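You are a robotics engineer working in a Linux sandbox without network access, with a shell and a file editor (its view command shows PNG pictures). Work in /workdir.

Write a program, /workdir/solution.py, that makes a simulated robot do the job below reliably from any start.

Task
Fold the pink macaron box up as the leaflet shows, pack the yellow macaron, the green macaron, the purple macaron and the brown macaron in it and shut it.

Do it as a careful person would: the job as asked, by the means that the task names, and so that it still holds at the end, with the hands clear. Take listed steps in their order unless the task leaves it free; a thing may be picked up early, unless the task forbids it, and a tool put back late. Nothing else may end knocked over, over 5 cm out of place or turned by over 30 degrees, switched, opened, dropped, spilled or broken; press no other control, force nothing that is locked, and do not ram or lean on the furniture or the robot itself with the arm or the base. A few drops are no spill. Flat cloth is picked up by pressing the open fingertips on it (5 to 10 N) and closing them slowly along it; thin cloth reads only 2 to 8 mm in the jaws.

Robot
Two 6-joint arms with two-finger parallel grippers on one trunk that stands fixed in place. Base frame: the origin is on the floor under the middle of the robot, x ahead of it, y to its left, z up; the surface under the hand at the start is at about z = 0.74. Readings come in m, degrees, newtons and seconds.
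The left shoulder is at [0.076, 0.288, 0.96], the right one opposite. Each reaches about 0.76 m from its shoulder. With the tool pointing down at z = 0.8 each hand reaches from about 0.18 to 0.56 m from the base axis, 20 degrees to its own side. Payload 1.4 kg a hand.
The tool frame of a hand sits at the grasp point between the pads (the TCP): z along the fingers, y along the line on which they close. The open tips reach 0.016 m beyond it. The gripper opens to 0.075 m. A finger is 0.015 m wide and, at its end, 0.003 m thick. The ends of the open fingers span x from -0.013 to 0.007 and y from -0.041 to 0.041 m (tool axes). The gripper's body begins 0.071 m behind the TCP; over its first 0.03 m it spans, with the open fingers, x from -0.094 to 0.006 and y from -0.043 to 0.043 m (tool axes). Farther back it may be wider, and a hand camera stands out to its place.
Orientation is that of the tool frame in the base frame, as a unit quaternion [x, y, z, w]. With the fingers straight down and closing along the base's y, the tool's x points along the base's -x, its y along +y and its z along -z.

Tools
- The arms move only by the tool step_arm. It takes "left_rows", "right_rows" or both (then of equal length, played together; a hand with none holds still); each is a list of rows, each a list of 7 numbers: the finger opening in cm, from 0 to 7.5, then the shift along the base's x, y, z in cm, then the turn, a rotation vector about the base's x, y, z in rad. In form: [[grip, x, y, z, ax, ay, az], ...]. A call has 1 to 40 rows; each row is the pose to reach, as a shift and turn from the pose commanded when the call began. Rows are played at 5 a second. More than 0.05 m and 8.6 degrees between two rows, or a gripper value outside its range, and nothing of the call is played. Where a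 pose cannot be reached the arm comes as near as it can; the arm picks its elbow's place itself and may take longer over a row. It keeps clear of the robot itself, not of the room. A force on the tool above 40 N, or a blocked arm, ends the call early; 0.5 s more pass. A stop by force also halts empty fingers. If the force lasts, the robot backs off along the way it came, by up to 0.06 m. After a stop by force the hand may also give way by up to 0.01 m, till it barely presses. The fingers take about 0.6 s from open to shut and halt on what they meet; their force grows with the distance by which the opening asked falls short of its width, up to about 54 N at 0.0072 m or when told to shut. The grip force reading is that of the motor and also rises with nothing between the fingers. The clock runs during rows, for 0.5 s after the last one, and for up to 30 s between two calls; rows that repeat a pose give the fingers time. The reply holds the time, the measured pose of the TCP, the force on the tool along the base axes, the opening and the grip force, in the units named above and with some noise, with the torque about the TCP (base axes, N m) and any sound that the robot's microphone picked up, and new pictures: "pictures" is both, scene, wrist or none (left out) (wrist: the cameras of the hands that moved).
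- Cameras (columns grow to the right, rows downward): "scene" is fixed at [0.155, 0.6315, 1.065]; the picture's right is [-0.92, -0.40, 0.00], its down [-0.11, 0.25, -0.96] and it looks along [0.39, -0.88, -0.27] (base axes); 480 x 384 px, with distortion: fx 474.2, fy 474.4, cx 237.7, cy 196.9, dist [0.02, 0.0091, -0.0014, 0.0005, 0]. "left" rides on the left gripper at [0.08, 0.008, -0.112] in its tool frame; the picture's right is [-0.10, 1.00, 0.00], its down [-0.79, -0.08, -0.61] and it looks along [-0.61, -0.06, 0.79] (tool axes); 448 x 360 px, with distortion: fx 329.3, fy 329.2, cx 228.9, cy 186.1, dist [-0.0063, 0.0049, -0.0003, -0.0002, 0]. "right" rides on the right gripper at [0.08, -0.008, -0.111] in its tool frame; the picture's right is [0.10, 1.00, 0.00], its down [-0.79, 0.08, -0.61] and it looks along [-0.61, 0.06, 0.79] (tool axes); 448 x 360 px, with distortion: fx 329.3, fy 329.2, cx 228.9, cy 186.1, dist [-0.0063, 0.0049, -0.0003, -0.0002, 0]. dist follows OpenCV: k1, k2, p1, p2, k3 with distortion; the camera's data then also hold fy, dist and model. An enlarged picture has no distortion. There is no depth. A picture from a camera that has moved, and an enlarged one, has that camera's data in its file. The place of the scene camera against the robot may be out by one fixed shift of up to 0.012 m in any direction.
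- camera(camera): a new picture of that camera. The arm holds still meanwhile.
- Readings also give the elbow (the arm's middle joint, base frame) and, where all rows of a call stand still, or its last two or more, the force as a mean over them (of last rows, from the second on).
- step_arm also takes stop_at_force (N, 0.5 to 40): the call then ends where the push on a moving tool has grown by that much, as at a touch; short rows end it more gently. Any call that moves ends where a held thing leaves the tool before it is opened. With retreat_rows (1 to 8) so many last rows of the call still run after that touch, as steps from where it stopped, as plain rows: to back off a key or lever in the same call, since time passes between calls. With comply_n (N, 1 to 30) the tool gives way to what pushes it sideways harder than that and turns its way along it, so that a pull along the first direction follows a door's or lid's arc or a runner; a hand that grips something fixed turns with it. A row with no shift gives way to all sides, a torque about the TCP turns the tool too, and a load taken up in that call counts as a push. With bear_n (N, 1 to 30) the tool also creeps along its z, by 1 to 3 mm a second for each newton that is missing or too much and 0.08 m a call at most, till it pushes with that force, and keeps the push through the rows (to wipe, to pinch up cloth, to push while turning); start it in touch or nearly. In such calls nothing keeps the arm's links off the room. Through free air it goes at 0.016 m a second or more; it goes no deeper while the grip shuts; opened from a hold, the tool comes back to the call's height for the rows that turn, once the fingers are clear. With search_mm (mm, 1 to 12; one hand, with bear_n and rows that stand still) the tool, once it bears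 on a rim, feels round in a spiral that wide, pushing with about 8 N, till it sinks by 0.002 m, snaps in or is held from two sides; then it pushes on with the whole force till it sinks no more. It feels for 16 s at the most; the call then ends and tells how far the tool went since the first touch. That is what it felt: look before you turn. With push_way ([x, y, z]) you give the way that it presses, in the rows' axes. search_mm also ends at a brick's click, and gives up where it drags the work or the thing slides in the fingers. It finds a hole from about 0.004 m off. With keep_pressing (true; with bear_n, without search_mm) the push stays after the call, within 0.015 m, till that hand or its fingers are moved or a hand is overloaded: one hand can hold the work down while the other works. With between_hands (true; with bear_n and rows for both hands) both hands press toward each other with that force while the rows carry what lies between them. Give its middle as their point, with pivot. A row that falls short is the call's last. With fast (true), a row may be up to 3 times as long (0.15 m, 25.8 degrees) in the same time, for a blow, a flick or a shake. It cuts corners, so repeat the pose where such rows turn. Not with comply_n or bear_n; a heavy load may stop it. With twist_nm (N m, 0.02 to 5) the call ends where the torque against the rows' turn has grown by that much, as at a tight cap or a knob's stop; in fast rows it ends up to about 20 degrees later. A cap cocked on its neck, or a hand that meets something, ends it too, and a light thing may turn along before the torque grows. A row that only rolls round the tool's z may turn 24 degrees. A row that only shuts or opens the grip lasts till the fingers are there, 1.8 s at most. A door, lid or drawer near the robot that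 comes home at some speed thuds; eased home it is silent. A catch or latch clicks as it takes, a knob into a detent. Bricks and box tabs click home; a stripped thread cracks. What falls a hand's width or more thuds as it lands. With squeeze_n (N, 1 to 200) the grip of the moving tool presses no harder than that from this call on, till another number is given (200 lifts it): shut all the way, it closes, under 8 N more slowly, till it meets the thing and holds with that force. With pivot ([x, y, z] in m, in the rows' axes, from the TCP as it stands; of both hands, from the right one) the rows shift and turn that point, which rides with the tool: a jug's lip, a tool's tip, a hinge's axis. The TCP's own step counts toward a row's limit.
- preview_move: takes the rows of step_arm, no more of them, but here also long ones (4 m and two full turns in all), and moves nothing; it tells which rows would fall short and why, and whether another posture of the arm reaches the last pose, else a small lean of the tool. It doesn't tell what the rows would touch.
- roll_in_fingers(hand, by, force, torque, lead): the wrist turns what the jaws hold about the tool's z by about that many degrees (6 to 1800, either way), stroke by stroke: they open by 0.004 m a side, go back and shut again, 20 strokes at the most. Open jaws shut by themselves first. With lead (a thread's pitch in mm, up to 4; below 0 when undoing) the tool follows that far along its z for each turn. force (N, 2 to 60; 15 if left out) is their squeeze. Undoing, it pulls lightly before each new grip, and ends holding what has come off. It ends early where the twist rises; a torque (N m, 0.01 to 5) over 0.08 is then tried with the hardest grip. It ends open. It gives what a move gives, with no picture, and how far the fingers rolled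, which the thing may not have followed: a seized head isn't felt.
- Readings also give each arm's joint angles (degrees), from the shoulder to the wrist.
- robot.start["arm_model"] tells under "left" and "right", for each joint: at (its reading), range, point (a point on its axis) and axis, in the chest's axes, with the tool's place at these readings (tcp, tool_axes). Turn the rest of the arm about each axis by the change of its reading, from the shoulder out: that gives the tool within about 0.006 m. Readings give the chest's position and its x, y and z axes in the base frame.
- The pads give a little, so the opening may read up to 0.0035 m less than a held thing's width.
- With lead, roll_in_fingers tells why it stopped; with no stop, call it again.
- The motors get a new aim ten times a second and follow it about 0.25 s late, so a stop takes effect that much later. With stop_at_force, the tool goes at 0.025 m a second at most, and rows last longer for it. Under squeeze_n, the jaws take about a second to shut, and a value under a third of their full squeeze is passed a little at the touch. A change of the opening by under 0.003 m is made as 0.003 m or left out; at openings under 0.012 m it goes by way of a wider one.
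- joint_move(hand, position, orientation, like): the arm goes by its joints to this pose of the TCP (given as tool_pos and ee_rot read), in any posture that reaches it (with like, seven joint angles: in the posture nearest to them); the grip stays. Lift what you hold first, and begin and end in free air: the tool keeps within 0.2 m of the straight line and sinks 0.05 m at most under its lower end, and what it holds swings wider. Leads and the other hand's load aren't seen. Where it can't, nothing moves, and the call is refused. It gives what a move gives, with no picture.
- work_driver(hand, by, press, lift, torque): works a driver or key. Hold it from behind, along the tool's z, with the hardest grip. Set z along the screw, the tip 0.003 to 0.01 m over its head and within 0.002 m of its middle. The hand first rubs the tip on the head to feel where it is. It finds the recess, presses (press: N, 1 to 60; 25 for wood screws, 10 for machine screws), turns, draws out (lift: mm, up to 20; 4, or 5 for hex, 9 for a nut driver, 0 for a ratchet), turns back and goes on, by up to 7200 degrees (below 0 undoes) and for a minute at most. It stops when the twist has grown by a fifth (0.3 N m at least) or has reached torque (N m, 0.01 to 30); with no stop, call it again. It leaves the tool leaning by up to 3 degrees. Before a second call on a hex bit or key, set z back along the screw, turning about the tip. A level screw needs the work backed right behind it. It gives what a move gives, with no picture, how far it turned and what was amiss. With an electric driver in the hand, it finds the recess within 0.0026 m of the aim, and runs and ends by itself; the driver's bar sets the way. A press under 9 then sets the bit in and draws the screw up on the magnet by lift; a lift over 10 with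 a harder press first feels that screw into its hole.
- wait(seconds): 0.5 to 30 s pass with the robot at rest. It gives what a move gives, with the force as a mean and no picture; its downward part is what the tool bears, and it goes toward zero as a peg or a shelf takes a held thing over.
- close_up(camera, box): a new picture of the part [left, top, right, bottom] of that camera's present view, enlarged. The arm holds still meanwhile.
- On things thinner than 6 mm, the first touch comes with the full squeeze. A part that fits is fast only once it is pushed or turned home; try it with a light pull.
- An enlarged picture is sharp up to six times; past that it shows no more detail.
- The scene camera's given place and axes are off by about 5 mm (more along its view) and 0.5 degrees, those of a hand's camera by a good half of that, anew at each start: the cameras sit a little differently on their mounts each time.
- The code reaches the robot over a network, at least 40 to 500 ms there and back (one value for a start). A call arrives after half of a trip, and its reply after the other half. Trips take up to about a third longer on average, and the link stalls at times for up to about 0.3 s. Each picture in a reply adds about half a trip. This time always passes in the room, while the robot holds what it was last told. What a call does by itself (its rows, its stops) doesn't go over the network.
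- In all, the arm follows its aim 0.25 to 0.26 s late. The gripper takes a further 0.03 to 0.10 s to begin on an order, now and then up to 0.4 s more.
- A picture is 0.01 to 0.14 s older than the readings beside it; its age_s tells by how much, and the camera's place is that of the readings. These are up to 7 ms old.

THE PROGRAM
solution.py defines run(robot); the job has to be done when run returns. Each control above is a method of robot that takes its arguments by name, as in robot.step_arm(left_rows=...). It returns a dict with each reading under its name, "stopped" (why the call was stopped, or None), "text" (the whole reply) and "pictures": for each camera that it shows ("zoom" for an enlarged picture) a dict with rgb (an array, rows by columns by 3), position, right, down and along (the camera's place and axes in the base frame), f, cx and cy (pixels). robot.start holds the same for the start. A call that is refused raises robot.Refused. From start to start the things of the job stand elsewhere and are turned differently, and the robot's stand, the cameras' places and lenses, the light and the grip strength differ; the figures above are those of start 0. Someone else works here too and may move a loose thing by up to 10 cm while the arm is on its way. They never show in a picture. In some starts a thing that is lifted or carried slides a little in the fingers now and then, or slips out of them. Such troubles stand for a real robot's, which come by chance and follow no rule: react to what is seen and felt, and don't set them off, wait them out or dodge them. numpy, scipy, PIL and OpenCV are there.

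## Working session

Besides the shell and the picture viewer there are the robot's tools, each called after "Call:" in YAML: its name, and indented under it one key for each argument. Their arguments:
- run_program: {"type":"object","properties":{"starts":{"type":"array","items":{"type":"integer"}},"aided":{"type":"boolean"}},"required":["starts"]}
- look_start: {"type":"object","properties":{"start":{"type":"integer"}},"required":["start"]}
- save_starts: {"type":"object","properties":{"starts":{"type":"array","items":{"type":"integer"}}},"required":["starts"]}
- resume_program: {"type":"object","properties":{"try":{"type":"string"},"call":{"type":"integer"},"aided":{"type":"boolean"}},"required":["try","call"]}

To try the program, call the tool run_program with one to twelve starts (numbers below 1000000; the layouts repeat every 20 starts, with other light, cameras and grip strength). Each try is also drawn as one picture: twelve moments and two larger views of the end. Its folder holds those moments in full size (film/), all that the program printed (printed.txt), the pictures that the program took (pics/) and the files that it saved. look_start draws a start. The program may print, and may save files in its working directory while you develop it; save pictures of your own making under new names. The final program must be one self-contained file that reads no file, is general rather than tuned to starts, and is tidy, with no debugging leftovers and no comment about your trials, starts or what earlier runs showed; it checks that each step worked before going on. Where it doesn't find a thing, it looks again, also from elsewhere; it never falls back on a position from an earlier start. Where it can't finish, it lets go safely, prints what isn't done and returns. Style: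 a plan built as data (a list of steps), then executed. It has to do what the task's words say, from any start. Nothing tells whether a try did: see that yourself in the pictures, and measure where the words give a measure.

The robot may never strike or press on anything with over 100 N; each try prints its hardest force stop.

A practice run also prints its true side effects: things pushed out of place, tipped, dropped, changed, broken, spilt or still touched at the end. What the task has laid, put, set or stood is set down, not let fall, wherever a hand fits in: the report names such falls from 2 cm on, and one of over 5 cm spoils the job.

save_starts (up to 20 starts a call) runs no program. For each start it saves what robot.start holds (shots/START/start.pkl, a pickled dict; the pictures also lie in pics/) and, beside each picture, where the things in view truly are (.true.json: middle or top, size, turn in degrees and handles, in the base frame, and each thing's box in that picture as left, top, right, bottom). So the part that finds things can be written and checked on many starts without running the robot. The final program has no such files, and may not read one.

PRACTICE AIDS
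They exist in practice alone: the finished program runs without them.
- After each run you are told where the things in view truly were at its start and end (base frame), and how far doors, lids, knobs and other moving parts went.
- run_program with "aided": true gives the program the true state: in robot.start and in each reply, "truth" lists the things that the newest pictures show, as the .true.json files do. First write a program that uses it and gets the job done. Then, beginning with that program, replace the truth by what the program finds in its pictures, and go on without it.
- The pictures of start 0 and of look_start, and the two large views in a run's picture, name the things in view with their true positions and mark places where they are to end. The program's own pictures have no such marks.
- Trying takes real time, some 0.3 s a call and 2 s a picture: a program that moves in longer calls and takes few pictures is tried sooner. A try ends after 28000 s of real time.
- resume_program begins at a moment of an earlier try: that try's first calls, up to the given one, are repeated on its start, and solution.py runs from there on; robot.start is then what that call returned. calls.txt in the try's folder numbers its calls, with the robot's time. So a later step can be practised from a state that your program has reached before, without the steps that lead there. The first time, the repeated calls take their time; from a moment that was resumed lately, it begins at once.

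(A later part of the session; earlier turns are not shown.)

```bash
cd /workdir; t/lg 085_start42 | awk '$1>=490 && $1<=561' | cut -c1-170 | head -90
```

```text
490 raise_back r aim [0 -127.4 32.3] off [-0.8 1.4 1.3] felt [-1 2 -2] ff [0 2.6 2.3] w0.0 g41 T0.5
490 raise_back l aim [0 72.3 17.8] off [-1.2 -3.7 -0 ] felt [4 -2 -3] w9.0 g33 T-0.3
491 raise_back r aim [-0 -77.8 65.2] off [0.9 0.3 0.1] felt [-1 1 5] ff [0 3.7 -0.7] w0.0 g41 T-1.1
492 raise_back r aim [0 -168.9 47.7] off [2 0.7 1.1] felt [-0 2 -3] w0.0 g41 T0.8
492 raise_back l aim [-0 73 20] off [0.2 0.4 -0.3] felt [-0 0 3] w9.0 g33 T-0.6
493 raise_back r aim [-0 -285.1 199.7] off [0.2 -0.3 0.2] felt [-0 -0 3] w0.0 g41 T-0.5
498 OBS 29 356 0.81 x=342(332) y=20(22) yaw=-0(-1) fbe=87 nbe=85(89) rid=84(92) inn=96(88) lid=-1 1s
500 == 21 pack the yellow macaron t=914
503 carry_box l aim [-0 74.1 23.2] off [0.4 0.3 -0.4] felt [-4 3 3] w9.0 g33 T0.0
504 carry_box l aim [0 73 20] off [0.7 0.5 -0.9] felt [4 -5 -1] w9.0 g33 T-1.0
505 release_box l aim [0 73 20] off [0.9 -0.3 -0.8] felt [4 -4 -2] w25.8 g0 T-0.6
511 OBS 30 162 0.94 x=343(332) y=-83(-85) yaw=0(-1) rid=84(91) inn=96(88) bac=34 0s
511 mac purple 0.75 [551.8 -51.9] true [538 -59 17]
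511 mac brown 0.88 [555.4 -133.7] true [540 -139 17]
512 hover_over l aim [501.7 105.1 110 ] off [-2.9 1.4 -1.5] felt [-7 2 1] w71.6 g0 T0.7
513 hover_over l aim [510.8 105.1 75.3] off [-2.7 -0.9 -2.1] felt [0 -0 -0] w71.6 g0 T0.5
514 mac yellow 0.97 [539.3 106.4] true [535 101 17]
515 hover_over l aim [523.4 106.4 44.8] off [-1.6 -1 -2 ] felt [5 -2 -1] w71.6 g0 T-0.7
516 mac yellow 0.93 [540.7 106 ] true [535 101 17]
517 steer l aim [540.7 106 36 ] off [0.5 -1.1 0.2] felt [7 -3 -2] w71.6 g0 T-0.6
518 steer l aim [540.7 106 12.5] off [-0.2 -1.5 -1.4] felt [-0 0 -1] w71.6 g0 T1.0
519 steer l aim [540.8 107 13.5] off [-2.3 -0.3 -2.4] felt [-5 2 2] w71.6 g0 T0.1
520 steer l aim [542.4 106.5 14.4] off [-1 -1.1 -1.3] felt [5 -2 -1] w71.6 g0 T-0.7
521 pick_macaron l aim [542.4 106.5 14.4] off [0.3 -1.1 -0.1] felt [5 -2 -2] w44.9 g6 T-0.4
522 pick_macaron l aim [540.7 106 62 ] off [0.6 -1.8 0.6] felt [-0 1 2] w44.9 g7 T-1.1
523 set_down l aim [27 -30 62] off [-1.2 -2.8 1.2] felt [5 -7 -1] w44.9 g6 T-1.4
524 steer l aim [27 -30 43] off [-1.2 -1.4 -0.8] felt [1 1 -1] w44.9 g6 T0.7
525 steer l aim [27.9 -29 43.6] off [-0.7 0.7 -2.4] felt [-4 6 2] w44.9 g6 T0.4
526 steer l aim [27.7 -30.2 44.9] off [-1.1 -1.4 0.1] felt [5 -7 -1] w44.9 g7 T-1.2
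527 steer l aim [27 -30 11.5] off [-2.1 -0.2 0.1] felt [0 1 -3] w44.9 g5 T2.2
528 steer l aim [28.5 -29.8 11.4] off [-2.2 -0.3 0.3] felt [4 -5 -3] w44.9 g5 T-0.0
529 set_down l aim [28.5 -29.8 11.4] off [-2.5 -1 0.8] felt [1 -1 -1] w53.9 g0 T0.0
530 set_down l aim [27 -30 60] off [-0.4 -2.3 -0.5] felt [-4 7 0] w53.9 g0 T0.8
531 set_down l aim [27 -30 60] off [-1.8 -0.8 -0.6] felt [-4 7 0] w75.1 g0 T0.8
536 OBS 31 144 0.96 x=342(332) y=-84(-85) yaw=0(-1) rid=84(91) inn=96(88) 0s
536 mac yellow 0.90 [368.8 -113.5] true [356 -114 14]
536 mac purple 0.82 [552.7 -53.9] true [538 -59 17]
536 mac brown 0.90 [555.2 -136 ] true [540 -139 17]
536 == 22 pack the green macaron t=969
541 OBS 32 145 0.76 x=345(332) y=-85(-85) yaw=-0(-1) rid=84(91) inn=96(88) bac=30(35) lid=-1(0) fw=99(95) 0s
541 mac yellow 0.87 [369.6 -113.5] true [356 -114 14]
541 mac purple 0.89 [553.7 -54.1] true [538 -59 17]
541 mac brown 0.58 [557.6 -134.1] true [540 -139 17]
542 hover_over r aim [507.5 25.5 110 ] off [-1.4 1.2 -0.9] felt [6 5 -1] w69.0 g0 T-0.8
543 hover_over r aim [508 25.5 70.3] off [-0.7 0.9 -2.3] felt [1 0 -1] w69.0 g0 T0.6
544 mac green 0.93 [548.7 27.1] true [537 21 17]
545 hover_over r aim [528.4 27.1 42.2] off [0.9 0.5 -0.1] felt [5 4 -1] w69.0 g0 T-0.9
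546 mac green 0.93 [549.4 28 ] true [537 21 17]
547 steer r aim [549.4 28 36 ] off [0.3 0.4 0.2] felt [8 6 -1] w69.0 g0 T-1.2
548 steer r aim [549.4 28 12.5] off [-0.8 0.6 -0.2] felt [1 1 -1] w69.0 g0 T0.7
549 pick_macaron r aim [549.4 28 12.5] off [0.5 2.1 -1.1] felt [4 3 -0] w44.7 g7 T-0.4
550 pick_macaron r aim [549.4 28 62 ] off [1.2 0.8 -1.4] felt [0 0 3] w44.7 g7 T-1.8
551 set_down r aim [27 26 62] off [-3.8 0.8 -3 ] felt [-1 -0 5] w44.7 g7 T-1.1
552 steer r aim [27 26 43] off [-0.2 1.7 -1.7] felt [0 -1 -2] w44.7 g5 T1.1
553 steer r aim [27.1 24.8 44.2] off [-0.8 0.9 -2 ] felt [-1 -1 3] w44.7 g5 T-0.5
554 steer r aim [27 26 11.5] off [-1.6 -0.5 0.7] felt [3 1 -7] w44.7 g6 T2.3
555 set_down r aim [27 26 11.5] off [-1.1 0.9 -1.5] felt [-0 -1 -1] w53.9 g0 T0.9
556 set_down r aim [27 26 60] off [1.9 1.2 -0.1] felt [-0 0 1] w53.9 g0 T-0.8
557 set_down r aim [27 26 60] off [1.8 0.8 0.5] felt [-2 -2 1] w74.8 g0 T-0.2
```

View /workdir/runs/085_start42/film.png

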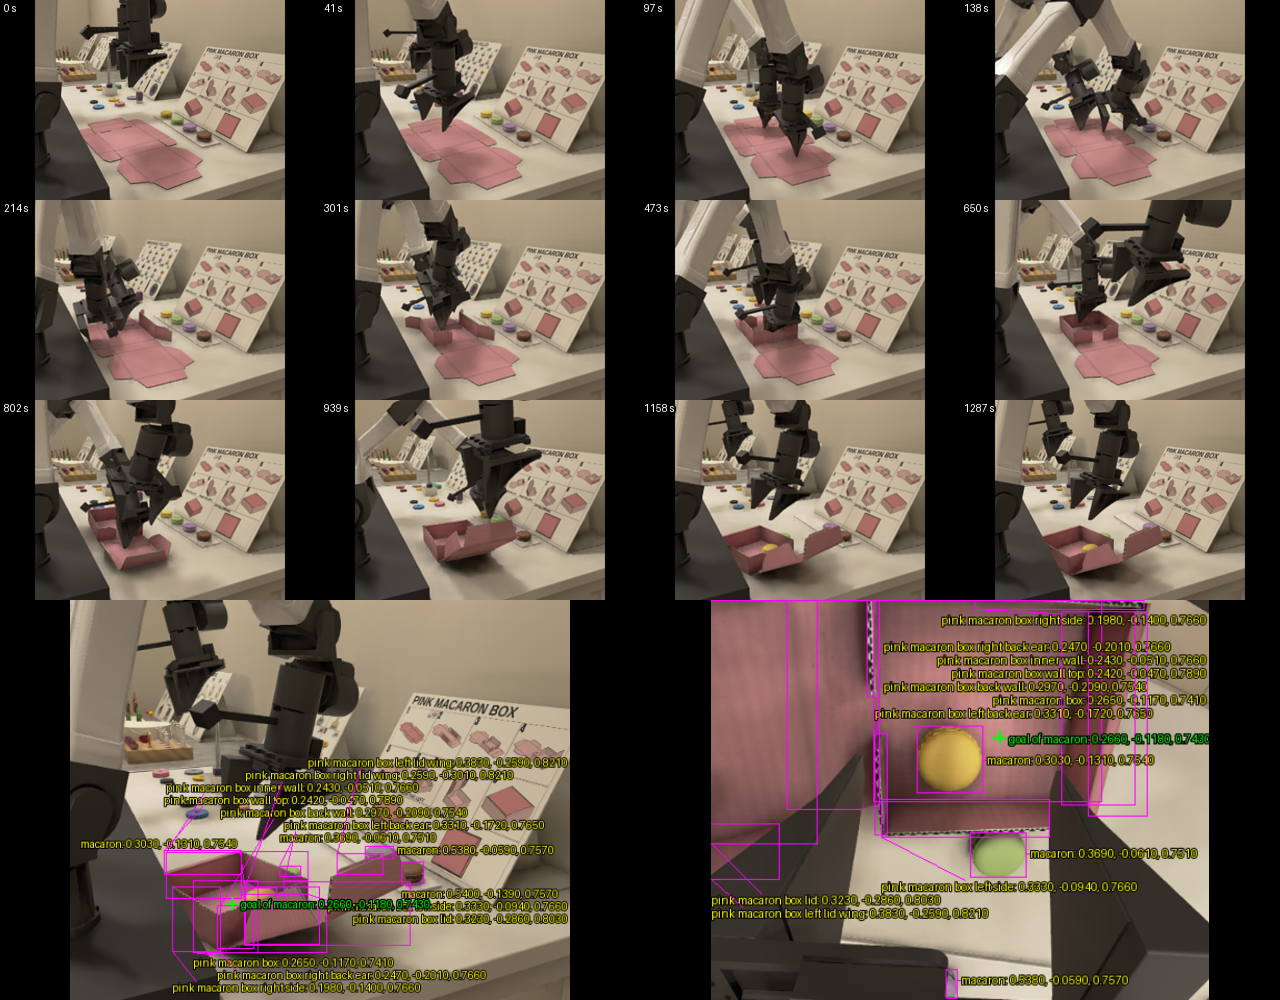

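```bash
cd /workdir; t/lg 085_start46 | grep -E "OBS|TROUBLE|==" | tail -32 | head -14 | cut -c1-170; cd t; python3 ob.py 085_start42:32 085_start42:34 085_start42:36
```

```text
522 OBS 33 181 0.86 x=321(324) y=61(63) yaw=1(0) rid=84(92) inn=96(88) bac=9 0s
538 OBS 34 342 0.77 x=340(343) y=19(24) yaw=0(-1) fbe=85 nbe=87(89) rid=84(92) inn=96(89) lid=-3 fw=96 fla=70(67) 1s
540 == 21 pack the yellow macaron t=1023
551 OBS 35 152 0.96 x=342(343) y=-69(-68) yaw=0(-1) rid=84(90) inn=96(89) bac=35 fla=70(67) 0s
571 OBS 36 143 0.93 x=341(343) y=-70(-68) yaw=-0(-1) rid=84(90) inn=96(89) fla=70(67) 0s
571 == 22 pack the green macaron t=1074
576 OBS 37 104 0.55 x=341(343) y=-70(-68) yaw=-0(-1) rid=84(90) inn=96(89) 1s
576 TROUBLE the box was not seen
589 OBS 38 90 0.54 x=341(343) y=-70(-68) yaw=-0(-1) rid=84(90) inn=96(89) 1s
589 TROUBLE the box was not seen
602 OBS 39 100 0.55 x=341(343) y=-70(-68) yaw=-0(-1) rid=84(90) inn=96(89) 1s
602 TROUBLE the box was not seen
615 OBS 40 105 0.57 x=341(343) y=-70(-68) yaw=-0(-1) rid=84(90) inn=96(89) 1s
615 TROUBLE the box was not seen
085_start42:32 125.0 0.72 x=344(332) y=-84(-85) yaw=-0(-1) far=89(90) far front ear=80(90) far back ear=88(89) near=92(90) near front ear=79(90) near back ear=88(89) front=91(89) ridge=86(91) inner=96(88) back=31(35) lid=-2(0) far wing=99(95) near wing=98(95) flap=66(66) z=1(0) roll=0(0) pitch=0(0) 0.4s
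085_start42:34 97.0 0.72 x=277(265) y=-116(-117) yaw=19(19) far=90(90) far front ear=80(90) far back ear=87(89) near=88(90) near front ear=84(90) near back ear=87(88) front=91(89) ridge=86(91) inner=96(88) back=34(32) lid=1(-1) far wing=96(95) near wing=98(95) flap=66(66) z=0(0) roll=-0(0) pitch=-0(0) 0.4s
085_start42:36 97.0 0.63 x=275(265) y=-117(-117) yaw=19(19) far=87(90) far front ear=82(90) far back ear=87(89) near=92(90) near front ear=81(90) near back ear=87(88) front=91(89) ridge=86(91) inner=96(88) back=28(32) lid=-2(-1) far wing=99(95) near wing=98(95) flap=66(66) z=0(0) roll=-0(0) pitch=-0(0) 0.4s
```

```bash
cd /workdir; cat src/a_core.py
```

```text
"""Folds the pink macaron box, packs the four macarons and shuts it.

Lengths are in mm and angles in degrees; joint angles alone are in radians.
The world frame is the robot's base frame, raised to the table's top.
The box frame (u, v, z) lies under the middle of the box's floor: u points away
from the robot, v toward the front wall. A frame is a pair (origin, axes).
"""
import re
from collections import namedtuple
from contextlib import suppress
from functools import partial
from itertools import product

import cv2
import numpy as np
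from scipy.ndimage import map_coordinates
from scipy.optimize import least_squares
from scipy.spatial.transform import Rotation

X, Y, Z = np.eye(3)
ORIGIN = np.zeros(3)
WORLD = (ORIGIN, np.eye(3))
DOWN = np.diag([-1., 1., -1.])
TABLE = 740.


class Trouble(Exception):
    """A step did not go as it should."""


# ---------------------------------------------------------------- geometry

def vec(*values):
    return np.array(values, float)


def cos_sin(angle):
    return np.cos(np.radians(angle)), np.sin(np.radians(angle))


def unit(vector, least=1e-9):
    return vector / max(np.linalg.norm(vector), least)


def cross(a, b):
    return a[..., [1, 2, 0]] * b[..., [2, 0, 1]] - a[..., [2, 0, 1]] * b[..., [1, 2, 0]]


def exp_turn(radians):
    return cv2.Rodrigues(np.asarray(radians, float))[0]


def log_turn(axes):
    if np.trace(axes) < 2.9999:
        return cv2.Rodrigues(axes)[0].ravel()
    return (axes - axes.T)[[2, 0, 1], [1, 2, 0]] / 2


def turn(degrees):
    """The rotation by a rotation vector in degrees."""
    return exp_turn(np.radians(degrees))


def squared(axes):
    """The rotation nearest to a rounded matrix."""
    left, _, right = np.linalg.svd(np.array(axes, float))
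    return left @ right


def compose(*frames):
    origin, axes = WORLD
    for shift, rotation in frames:
        origin, axes = origin + axes @ shift, axes @ rotation
    return origin, axes


def inverse(frame):
    return -frame[1].T @ frame[0], frame[1].T


def about(point, rotation):
    return point - rotation @ point, rotation


def placed(x, y, yaw=0):
    return vec(x, y, 0), turn(yaw * Z)


def lean(yaw, to_u=0, to_v=0):
    """Tool axes: fingers down, turned by yaw, the wrist leaning toward +u and +v."""
    return turn([-to_v, to_u, 0]) @ turn(yaw * Z) @ DOWN


# ---------------------------------------------------------------- the arms

JOINTS = [0, 1, 3, 4, 5, 6]
LINK_MASSES = vec(0, 1.47, .98, .47, .4, .65)
USUAL_TORQUES = vec(0, 8, 4.7, 0, 0, 0)
SERVO_GIVE = 1 / vec(350, 350, 300, 25, 22, 12)
SERVO_LAG = np.radians([.08, .28, .16, .46, .43, .55])
JOINT_FRICTION = vec(.49, 0, .84, .2, .165, .115)
TORQUE_NOISE = vec(.4, .6, .6, .15, .13, .1)
FINGERTIP = vec(0, 0, 16)

# An arm's errors: joint offsets, sag per N m, shift and tilt of its base, shift and tilt of its camera.
OFFSET, SAG, BASE_SHIFT, BASE_TILT, CAMERA_SHIFT, CAMERA_TILT = (
    slice(0, 6), slice(6, 12), slice(12, 15), slice(15, 18), slice(18, 21), slice(21, 24))
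USUAL_ERRORS = np.r_[np.zeros(6), 0, .05, 0, .55, 1.35, 0, np.zeros(12)]
ERROR_SPREAD = np.r_[1.5, 1.5, 1.5, 4, 4, 4, 1e-3, .05, .05, .25, .4, 1e-3,
                     10, 10, 6, .8, .8, .5, 2.5, 2.5, 2.5, .35, .35, .35]


class Chain:
    """An arm's kinematics as its motors read them."""

    def __init__(self, model, chest):
        self.rest = np.radians(np.array(model['at'])[JOINTS])
        self.limits = np.radians(np.array(model['range'])[JOINTS] + (1, -1)).T
        self.points = (np.array(model['point'])[JOINTS] + chest) * 1000
        self.axes = np.array(model['axis'])[JOINTS]
        self.axes /= np.linalg.norm(self.axes, axis=1)[:, None]
        self.tool = (np.array(model['tcp']) + chest) * 1000, squared(np.array(model['tool_axes']).T)

    def forward(self, q):
        """The tool's place and axes, and a point and the direction of each joint's axis."""
        shift, rotation = WORLD
        points, axes = [], []
        for point, axis, angle in zip(self.points, self.axes, q - self.rest):
            points.append(rotation @ point + shift)
            axes.append(rotation @ axis)
            step = exp_turn(axis * angle)
            shift, rotation = shift + rotation @ (point - step @ point), rotation @ step
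        return rotation @ self.tool[0] + shift, rotation @ self.tool[1], np.array(points), np.array(axes)

    def solve(self, place, rotation, q, limits=(-np.inf, np.inf)):
        """The joint angles for a pose; where a joint is at its limit, the place counts more than the turn."""
        for _ in range(40):
            now, turned, points, axes = self.forward(q)
            miss = np.r_[place - now, 40 * log_turn(rotation @ turned.T)]
            jacobian = np.vstack([cross(axes, now - points).T, 40 * axes.T])
            for _ in range(2):
                step = np.linalg.solve(jacobian.T @ jacobian + .1 * np.eye(6), jacobian.T @ miss)
                jacobian = jacobian * ~np.where(step > 0, q >= limits[1], q <= limits[0])
            q = np.clip(q + step * min(1, .4 / max(abs(step).max(), 1e-9)), *limits)
            if abs(step).max() < 1e-3:
                break
        return q

    def gravity(self, q):
        """The torques of the arm's own weight about its joints."""
        _, rotation, p, axes = self.forward(q)
        centres = np.array([p[0], *(p[1:4] + p[2:5]) / 2, p[5], p[5] + 30 * rotation[:, 2]])
        masses = np.cumsum(LINK_MASSES[::-1])[::-1]
        levers = np.cumsum((LINK_MASSES[:, None] * centres)[::-1], 0)[::-1] - masses[:, None] * p
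        return (cross(levers, -9.81e-3 * Z) * axes).sum(1)


class Arm:
    """One arm: its errors, its readings and its last command.

    Poses are those of the point `tip` of the tool, in the frame `frame`.
    """

    def __init__(self, name, start):
        self.name = name
        self.side = 1 if name == 'left' else -1
        self.chain = Chain(start['arm_model'][name], np.array(start['chest position']))
        self.errors = USUAL_ERRORS.copy()
        self.frame, self.tip = WORLD, FINGERTIP
        self.read(start)
        self.mount = compose(inverse(self.chain.forward(self.q)[:2]), camera_frame(start['pictures'][name]))
        self.white = np.ones(3)
        self.grip = self.width
        self.settle(self.q)

    def read(self, reply):
        def reading(key):
            return np.array(reply[f'{self.name}_{key}'], float)
        self.q = self.chain.solve(reading('tool_pos') * 1000, Rotation.from_quat(reading('ee_rot')).as_matrix(),
                                  np.radians(reading('joint angles')[JOINTS]))
        self.force = reading('mean force' if f'{self.name}_mean force' in reply else 'force')
        self.moment = reading('moment')
        self.width = float(reading('grip_width')) * 1000

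    def settle(self, q, sure=False):
        """Notes that the arm is now commanded to stay at q; after a stop, that is known only roughly."""
        self.aim = self.sent = q
        self.sure = sure
        self.way, self.push = np.zeros(6), ORIGIN

    def bend(self, errors, torques):
        return np.radians(errors[OFFSET] + errors[SAG] * (torques - USUAL_TORQUES))

    def base(self, errors):
        """The frame of the readings, in the world."""
        return compose((errors[BASE_SHIFT] - TABLE * Z, np.eye(3)),
                       about(self.chain.points[0], turn(errors[BASE_TILT])))

    def tool(self, q, errors=None, torques=None):
        """Where the tool truly is in the world."""
        errors = self.errors if errors is None else errors
        torques = self.chain.gravity(q) if torques is None else torques
        return compose(self.base(errors), self.chain.forward(q + self.bend(errors, torques))[:2])

    def lens(self, errors):
        """Where the camera truly is in the tool's frame."""
        return compose(self.mount, (errors[CAMERA_SHIFT], turn(errors[CAMERA_TILT])))

    def pose(self, q):
        place, axes = compose(inverse(self.frame), self.tool(q))
        return place + axes @ self.tip, axes

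    def at(self):
        return self.pose(self.q)[0]

    def aimed(self):
        return self.pose(self.aim)[0]

    def solve(self, place, axes, q):
        """The readings at which the tip truly has this pose."""
        goal = compose(inverse(self.base(self.errors)), self.frame, (place - axes @ self.tip, axes))
        bend = self.bend(self.errors, self.chain.gravity(q))
        true = self.chain.solve(*goal, q + bend, self.chain.limits + bend)
        return true - self.bend(self.errors, self.chain.gravity(true - bend))

    def levers(self, q):
        """Joint torques per newton at the tip."""
        place, rotation, points, axes = self.chain.forward(q)
        return cross(axes, place + rotation @ self.tip - points) @ self.base(self.errors)[1].T @ self.frame[1] / 1000

    def give(self, q, push):
        """How far the joints yield when the tip pushes with this force."""
        return (SERVO_GIVE + abs(np.radians(self.errors[SAG]))) * (self.levers(q) @ push)

    def torques(self):
        place, _, points, axes = self.chain.forward(self.q)
        return -(cross(axes, place - points) @ self.force / 1000 + axes @ self.moment)

    def felt(self):
        """The force with which the tip pushes, and where the tip then is."""
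        levers = self.levers(self.q)
        push = np.linalg.lstsq(levers / TORQUE_NOISE[:, None],
                               (self.torques() - JOINT_FRICTION * self.way) / TORQUE_NOISE, rcond=None)[0]
        return push, self.pose(self.q - abs(np.radians(self.errors[SAG])) * (levers @ push))[0]

    def route(self, stops, step, angle):
        """Joint commands along stops (place, axes, opening, push); what a stop leaves out stays, but for the push."""
        rows = []
        q, way, grip, push = self.aim, self.way, self.grip, self.push
        place, axes = self.pose(q)
        for stop in stops:
            to_place, to_axes, to_grip, to_push = (
                old if new is None else np.array(new, float)
                for old, new in zip((place, axes, grip, ORIGIN), (*stop, None, None, None)))
            swing = log_turn(to_axes @ axes.T)
            count = max(1, int(np.ceil(max(np.linalg.norm(to_place - place) / step,
                                           np.degrees(np.linalg.norm(swing)) / angle,
                                           np.linalg.norm(to_push - push) / 4) - .01)))
            for k in np.arange(1, count + 1) / count:
                last, q = q, self.solve(place + (to_place - place) * k, exp_turn(swing * k) @ axes, q)
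                way = np.clip(way + (q - last) / np.radians(.04), -1, 1)
                force = push + (to_push - push) * k
                rows.append(dict(aim=q, way=way, push=force, grip=float(grip + (to_grip - grip) * k),
                                 sent=np.clip(q + SERVO_LAG * way + self.give(q, force), *self.chain.limits)))
            place, axes, grip, push = to_place, to_axes, to_grip, to_push
        return rows

    def row_count(self, first, second):
        """Into how many rows the way between two commands has to be cut."""
        (a, a_axes), (b, b_axes) = self.chain.forward(first)[:2], self.chain.forward(second)[:2]
        swing = np.degrees(np.linalg.norm(log_turn(b_axes @ a_axes.T)))
        return int(np.ceil(max(np.linalg.norm(b - a) / 46, swing / 8.2, 1)))

    def encode(self, rows):
        """Rows as step_arm takes them."""
        place, axes = self.chain.forward(self.sent)[:2]
        poses = [self.chain.forward(row['sent'])[:2] for row in rows]
        return [[float(np.clip(row['grip'], 0, 75)) / 10, *((p - place) / 10).tolist(), *log_turn(r @ axes.T).tolist()]
                for row, (p, r) in zip(rows, poses)]


class Hands:
    """Moves the two arms and takes their pictures."""

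    def __init__(self, robot):
        self.robot = robot
        self.left, self.right = self.arms = Arm('left', robot.start), Arm('right', robot.start)
        self.heard = ''

    def other(self, arm):
        return self.right if arm is self.left else self.left

    def call(self, control, **arguments):
        try:
            reply = getattr(self.robot, control)(**arguments)
        except self.robot.Refused as refusal:
            raise Trouble(f'the robot refused: {refusal}') from refusal
        if 'left_tool_pos' in reply:
            for arm in self.arms:
                arm.read(reply)
        self.heard += ''.join(re.findall(r'heard:.*', reply['text']))
        return reply

    def move(self, arm, *stops, **options):
        self.move_both({arm: stops}, **options)

    def move_both(self, stops, step=25, angle=7, hold=1, **options):
        """Leads each arm along its stops, with at most `step` and `angle` to a row."""
        routes = {arm: arm.route(its_stops, step, angle) for arm, its_stops in stops.items()}
        length = max(map(len, routes.values())) + hold
        rows = {arm: [] for arm in routes}
        for i in range(length):
            ends = {arm: (rows[arm][-1]['sent'] if i else arm.sent, route[min(i, len(route) - 1)])
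                    for arm, route in routes.items()}
            count = max(arm.row_count(first, row['sent']) for arm, (first, row) in ends.items())
            for arm, (first, row) in ends.items():
                rows[arm] += blend(first, row, count)
        self.play(rows, options)

    def play(self, rows, options):
        restarts = 0
        while any(rows.values()):
            reply = self.call('step_arm', **{f'{arm.name}_rows': arm.encode(rows[arm][:40]) for arm in rows}, **options)
            if reply['stopped']:
                for arm in self.arms:
                    arm.settle(arm.q)
                restarts += 1
                if 'left the tool' not in reply['text'] or restarts > 3:
                    raise Trouble(f"the move was stopped: {reply['stopped']}")
                done = int(re.search(r'stopped in row (\d+)', reply['text']).group(1)) - 1
                rows = {arm: blend(arm.q, rows[arm][done], 4) + rows[arm][done + 1:] for arm in rows}
                continue
            for arm in rows:
                vars(arm).update(rows[arm][:40][-1])
            if 'short' in reply['text']:
                for arm in rows:
                    arm.settle(arm.q)
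                raise Trouble('a pose was out of reach')
            rows = {arm: rows[arm][40:] for arm in rows}

    def swing(self, arm, place, axes):
        """Moves an arm by its joints through free air; this also makes its command exactly known."""
        q = arm.solve(np.array(place, float), axes, arm.q)
        place, axes = arm.chain.forward(q)[:2]
        self.call('joint_move', hand=arm.name, position=(place / 1000).tolist(),
                  orientation=Rotation.from_matrix(axes).as_quat().tolist(),
                  like=np.insert(np.degrees(q), 2, 0).tolist())
        arm.settle(q, sure=True)

    def picture(self, arm):
        return dict(self.call('camera', camera=arm.name)['pictures'][arm.name], q=arm.q)

    def look(self, arm):
        return View(arm, self.picture(arm))


def blend(first, row, count):
    return [dict(row, sent=first + (row['sent'] - first) * k / count) for k in range(1, count + 1)]


def camera_frame(picture):
    return np.array(picture['position']) * 1000, squared(np.c_[picture['right'], picture['down'], picture['along']])
```

```bash
cd /workdir/t; python3 ob.py 085_start46:36 085_start46:37 085_start46:38 085_start42:34; grep -l "left the tool" ../runs/08[0-9]_*/calls.txt ../runs/08[0-9]_*/log.txt 2>/dev/null | head -20; grep -h "left the tool" ../runs/085_*/calls.txt ../runs/085_*/log.txt | head -5 | cut -c1-300
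```

```text
085_start46:36 128.0 0.96 x=341(343) y=-73(-68) yaw=0(-1) far=88(90) far front ear=90(90) far back ear=89(87) near=92(90) near front ear=90(90) near back ear=89(89) front=87(89) ridge=84(90) inner=96(89) back=39(7) lid=-2(-0) far wing=98(97) near wing=97(96) flap=70(67) z=0(0) roll=-0(0) pitch=0(0) 0.3s
085_start46:37 95.0 0.65 x=345(343) y=-69(-68) yaw=-1(-1) far=91(90) far front ear=78(90) far back ear=86(87) near=90(90) near front ear=79(90) near back ear=87(89) front=90(89) ridge=86(90) inner=96(89) back=30(35) lid=-4(-0) far wing=101(97) near wing=97(96) flap=70(67) z=0(0) roll=-0(0) pitch=-0(0) 0.3s
085_start46:38 95.0 0.64 x=344(343) y=-69(-68) yaw=-1(-1) far=91(90) far front ear=79(90) far back ear=86(87) near=90(90) near front ear=79(90) near back ear=87(89) front=90(89) ridge=86(90) inner=96(89) back=29(35) lid=-4(-0) far wing=100(97) near wing=97(96) flap=70(67) z=0(0) roll=-0(0) pitch=-0(0) 0.4s
085_start42:34 97.0 0.72 x=277(265) y=-116(-117) yaw=19(19) far=90(90) far front ear=80(90) far back ear=87(89) near=88(90) near front ear=84(90) near back ear=87(88) front=91(89) ridge=86(91) inner=96(88) back=34(32) lid=1(-1) far wing=96(95) near wing=98(95) flap=66(66) z=0(0) roll=-0(0) pitch=-0(0) 0.4s
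```

View /tmp/g.png

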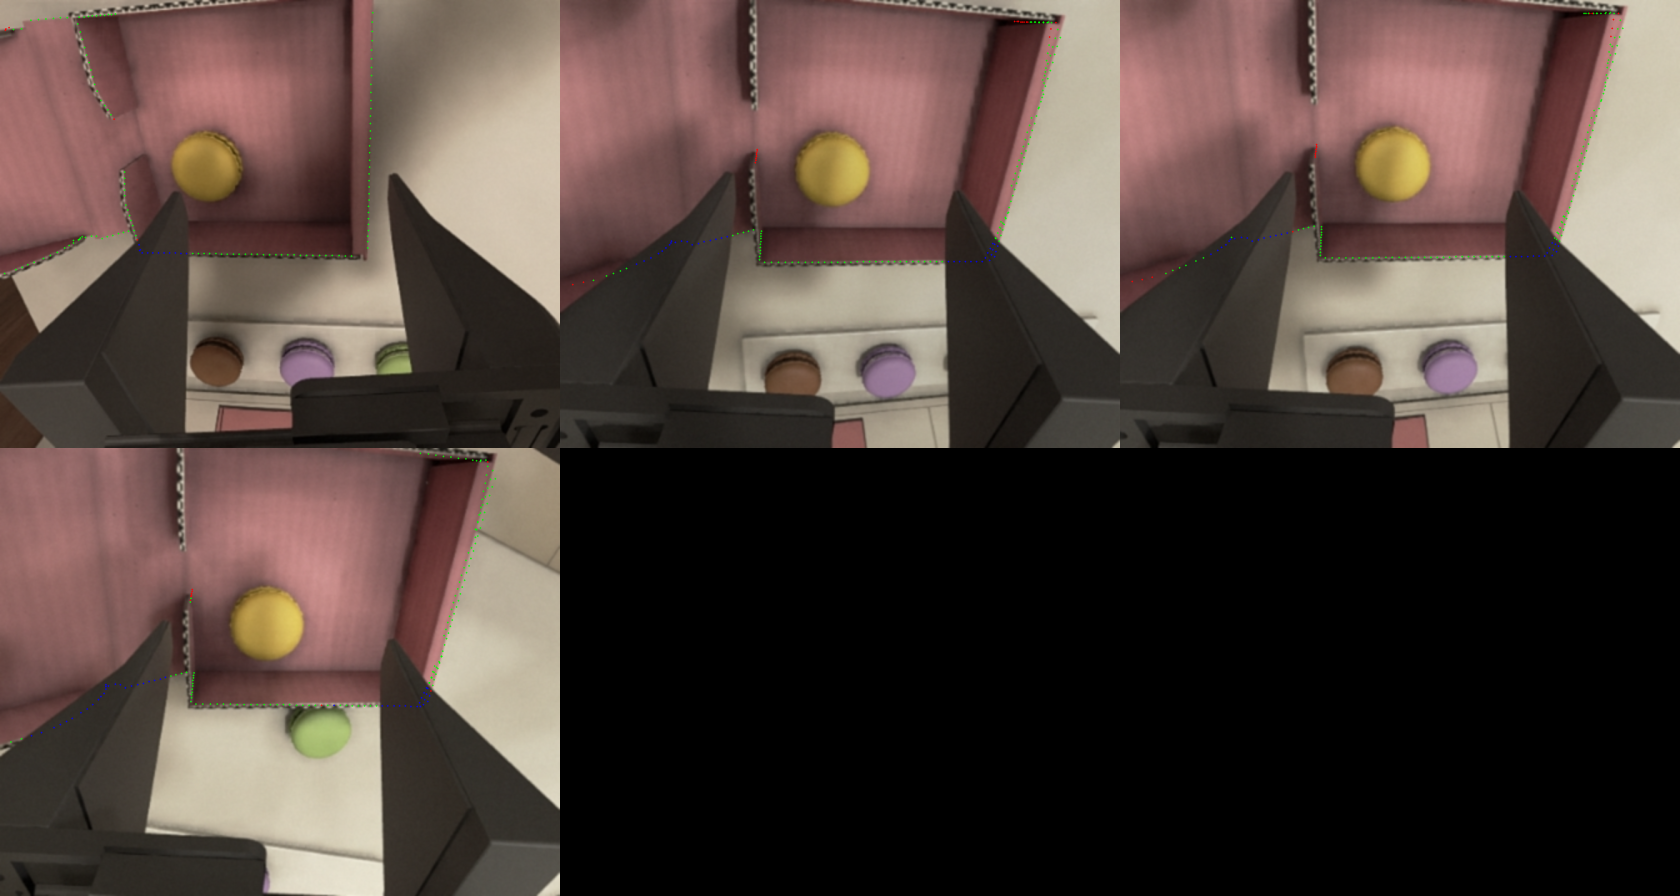

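```bash
cd /workdir; grep -n "fixed" src/*.py t/*.py | grep -v "^t/solution" | cut -c1-220; cat t/mk.py; cat t/harness.py 2>/dev/null | head -150
```

```text
src/d_job.py:28:    `fixed` names the creases that can no longer move.
src/d_job.py:37:        self.packer, self.taken_from, self.fixed = self.left, None, ()
src/d_job.py:83:                loose = [key for key in state if key not in self.fixed]
src/e_tray.py:245:    job.fixed = list(TRAY)
"mk.py [res=RUN_START:step] [last=N] [trust=1] [film=cam,u,v,z,size,fn,fn..] [final=1]"
import sys,glob,pickle
o=dict(a.split('=') for a in sys.argv[1:]); src=''.join(open(f).read() for f in sorted(glob.glob('/workdir/src/*.py')))
if not o.get('final'):
    st=s0=None
    if 'res' in o:
        r,i=o['res'].split(':'); d=f'/workdir/runs/{r}/'; z=pickle.load(open(d+'states.pkl','rb'))[int(i)]; st=pickle.dumps(z); print('resume',r,'call',z['n'])
        s0=pickle.load(open(d+'log.pkl','rb'))['start']; s0={k:v for k,v in s0.items() if k not in('text','truth')}; s0['pictures']={c:{k:v for k,v in p.items() if k!='rgb'} for c,p in s0['pictures'].items()}
    f=o.get('film'); f=f and f.split(','); f=f and (f[0],[float(x) for x in f[1:4]],float(f[4]),f[5:])
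    src+=open('/workdir/t/harness.py').read()+f"STATE={st!r}\nSTART0=_pk.loads({pickle.dumps(s0)!r})\nLAST={o.get('last')}\nTRUST={o.get('trust',0)}\nFILM={f!r}\n"+(open(o['extra']).read() if 'extra' in o else '')
open('/workdir/solution.py','w').write(src)


# ======== dev harness
import pickle as _pk, copy as _copy, time as _time, traceback as _tb
np.set_printoptions(precision=1,suppress=True,linewidth=200)
class _D: n=0; shown={}; r=None; truth={}; fresh=set(); pics=[]; obs=[]; states={}; out=None; job=None; macs=[]; film=[]; t=0
_TN={'left side':'far','right side':'near','left front ear':'far front ear','right front ear':'near front ear','left back ear':'far back ear','right back ear':'near back ear','front wall':'front','wall top':'ridge','inner wall':'inner','back wall':'back','lid':'lid','lid flap':'flap','left lid wing':'far wing','right lid wing':'near wing'}
def _ab(k): return ''.join(w[0] for w in k.split()) if ' ' in k else k[:3]
def _log(*a): print(_D.n,*a,file=_D.out,flush=True)
def _truth(r):
    if r.get('truth') is None: return
    _D.macs=[np.array(t['centre'])*1000-[0,0,740] for t in r['truth'] if t['name']=='macaron']
    for t in r['truth']:
        k=t['name'].replace('pink macaron box','').strip()
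        if k in _TN: _D.truth[_TN[k]]=t['now']; _D.fresh.add(_TN[k])
        if t['name']=='pink macaron box': _D.truth.update(x=t['centre'][0]*1000,y=t['centre'][1]*1000,yaw=t['yaw']%360-180,tilt=t['tilt']); _D.fresh|={'x','y','yaw'}
def _tr(full=1): return ' '.join('%s%s%.0f'%(_ab(k),'=' if k in _D.fresh else '~',v) for k,v in _D.truth.items() if abs(v)>.6 and (full or abs(v-_D.shown.get(k,0))>.5))
_call=Hands.call
def _spy(self,control,**kw):
    r=_call(self,control,**kw); _D.n+=1; _D.t=r.get('t',_D.t); _D.r=r if 'left_force' in r else _D.r
    if r.get('pictures'): _truth(r)
    ex=[l for l in r['text'].split('\n') if l and not l.startswith(('t:','left_','right_','chest','left joints','right joints','stops so far'))]
    if ex and control not in('camera','close_up'): _log('   !',' | '.join(ex)[:300])
    return r
Hands.call=_spy
def _film(hands):
    c=hands.scene; f=hands.left.frame; d=(f[0]+f[1]@vec(*FILM[1])+[0,0,740])/1000-c['position']; z=d@c['along']; u=c['cx']+c['f']*(d@c['right'])/z; v=c['cy']+c['f']*(d@c['down'])/z
    w=min(480,FILM[2]/1000*c['f']/z); h=w*.8; u=np.clip(u,w/2,480-w/2); v=np.clip(v,h/2,384-h/2); _D.fresh=set()
    if FILM[0]=='scene': p=hands.call('close_up',camera='scene',box=[int(x) for x in(u-w/2,v-h/2,u+w/2,v+h/2)])['pictures']['zoom']
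    else: p=hands.call('camera',camera=FILM[0])['pictures'][FILM[0]]
    _D.film.append((_D.n,cv2.resize(p['rgb'],(480,384),interpolation=cv2.INTER_AREA))); _log('   film',len(_D.film)-1,_tr(0)); _D.shown=dict(_D.truth)
_mv=Hands.move_both
def _move(self,stops,**kw):
    import sys; f=sys._getframe(1)
    while f.f_code.co_name in('move','move_both'): f=f.f_back
    try: _mv(self,stops,**kw)
    finally:
        for a in stops:
            p,at=a.felt(); _log('  ',f.f_code.co_name,a.name[0],'aim',a.aimed(),'off',(at if a.push.any() else a.at())-a.aimed(),'felt',p.round(),'ff',a.push+0,'w%.1f g%.0f T%.1f'%(a.width,_D.r[a.name+'_grasp_force'],a.torques()[1]))
    if FILM and f.f_code.co_name in FILM[3]: _film(self)
Hands.move_both=_move
_pic=Hands.picture
def _picture(self,arm):
    p=_pic(self,arm); _D.pics.append(dict(p,arm=arm.name,n=_D.n)); return p
Hands.picture=_picture
_obs=Job.observe
_fi=Fit.__init__
def _fit(self,*a,**k): _fi(self,*a,**k); _D.fit=self
Fit.__init__=_fit
def _observe(self,arms,*a,**kw):
    _D.fresh=set(); before=dict(self.box); k=len(_D.pics); fit=None; t=_time.process_time()
    try: return _obs(self,arms,*a,**kw)
    finally:
        fit=_D.fit; _D.obs.append(dict(n=_D.n,pics=list(range(k,len(_D.pics))),before=before,args=a,kw=kw,after=dict(self.box),truth=dict(_D.truth),fresh=set(_D.fresh),step=_D.step))
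        _log('OBS',len(_D.obs)-1,fit and '%d %.2f'%(fit.count,fit.share),' '.join('%s=%.0f%s'%(_ab(k),v,'(%.0f)'%_D.truth[k] if k in _D.fresh else '') for k,v in self.box.items() if k in('x','y','yaw') or abs(v-before.get(k,0))>2.5 or k in _D.fresh and abs(_D.truth[k]-v)>2.5),'%.0fs'%(_time.process_time()-t))
        if TRUST:
            self.believe(**{k:v for k,v in _D.truth.items() if k in _D.fresh and k in PANELS and (k in self.box or abs(v)>2)})
Job.observe=_observe
_fm=find_macarons
def find_macarons(view,colour,*a):
    r=_fm(view,colour,*a)
    if r and _D.job.box: _log('   mac',colour,*['%.2f %s'%(s,p[:2]) for s,p in r[:2]],'true',min(_D.macs,key=lambda m:np.linalg.norm(m-r[0][1]),default=None))
    return r
_AK=('errors','mount','white','aim','sent','way','push','grip','tip','frame','sure')
def _stash(job,i):
    d={k:v for k,v in vars(job).items() if k not in('hands','left','right','arms','move','move_both','holder','loaded','packer')}
    _D.states[i]=_copy.deepcopy(dict(n=_D.n,i=i,job=d,holder=job.holder and job.holder.name,arms={a.name:dict({k:getattr(a,k) for k in _AK},chain=vars(a.chain)) for a in job.arms},truth=_D.truth,scene=job.hands.scene,heard=job.hands.heard))
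def _restore(job,st):
    vars(job).update(st['job']); _D.n=st['n']; _D.truth=st['truth']; job.hands.scene=st['scene']; job.hands.heard=st.get('heard','click')
    for a in job.arms: d=dict(st['arms'][a.name]); vars(a.chain).update(d.pop('chain')); vars(a).update(dict({'sure':True},**d)); a.read(job.hands.robot.start0)
    job.holder={a.name:a for a in job.arms}.get(st['holder'])
_wd=withdraw
def withdraw(job):
    import sys; _log('TROUBLE',sys.exc_info()[1]); _wd(job)
def run(robot):
    _D.out=open('log.txt','w'); st=_pk.loads(STATE) if STATE else None; first=0
    class P:
        def __getattr__(s,k): return getattr(robot,k)
    r=P(); r.start0=robot.start
    if st: r.start=dict(START0)
    job=_D.job=Job(r); job.hands.scene={k:v for k,v in r.start['pictures']['scene'].items() if k!='rgb'}; _truth(robot.start)
    if st: _restore(job,st); first=st['i']
    plan=build_plan(); res=[]
    try:
        for i,step in list(enumerate(plan))[first:LAST]:
            _stash(job,i); _D.step=step.name; _log('==',i,step.name,'t=%.0f'%_D.t); tries=[0]
            def action(*a,step=step): tries[0]+=1; _log('-- try',tries[0]); return step.act(*a)
            ok=perform(job,step._replace(act=action)); res.append('%d%s'%(i,'' if tries[0]<2 else 'x%d'%tries[0]))
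            if not ok: print('FAILED',i,step.name); break
        else: _stash(job,i+1)
    except Exception: print(_tb.format_exc()[-700:])
    finally:
        print(' '.join(r for r in res if 'x' in r),'|',_tr()); _log('END',_tr())
        _pk.dump(dict(pics=_D.pics,obs=_D.obs,film=_D.film,start={k:v for k,v in r.start.items()},arms={a.name:{k:getattr(a,k) for k in _AK} for a in job.arms}),open('log.pkl','wb')); _pk.dump(_D.states,open('states.pkl','wb'))
```

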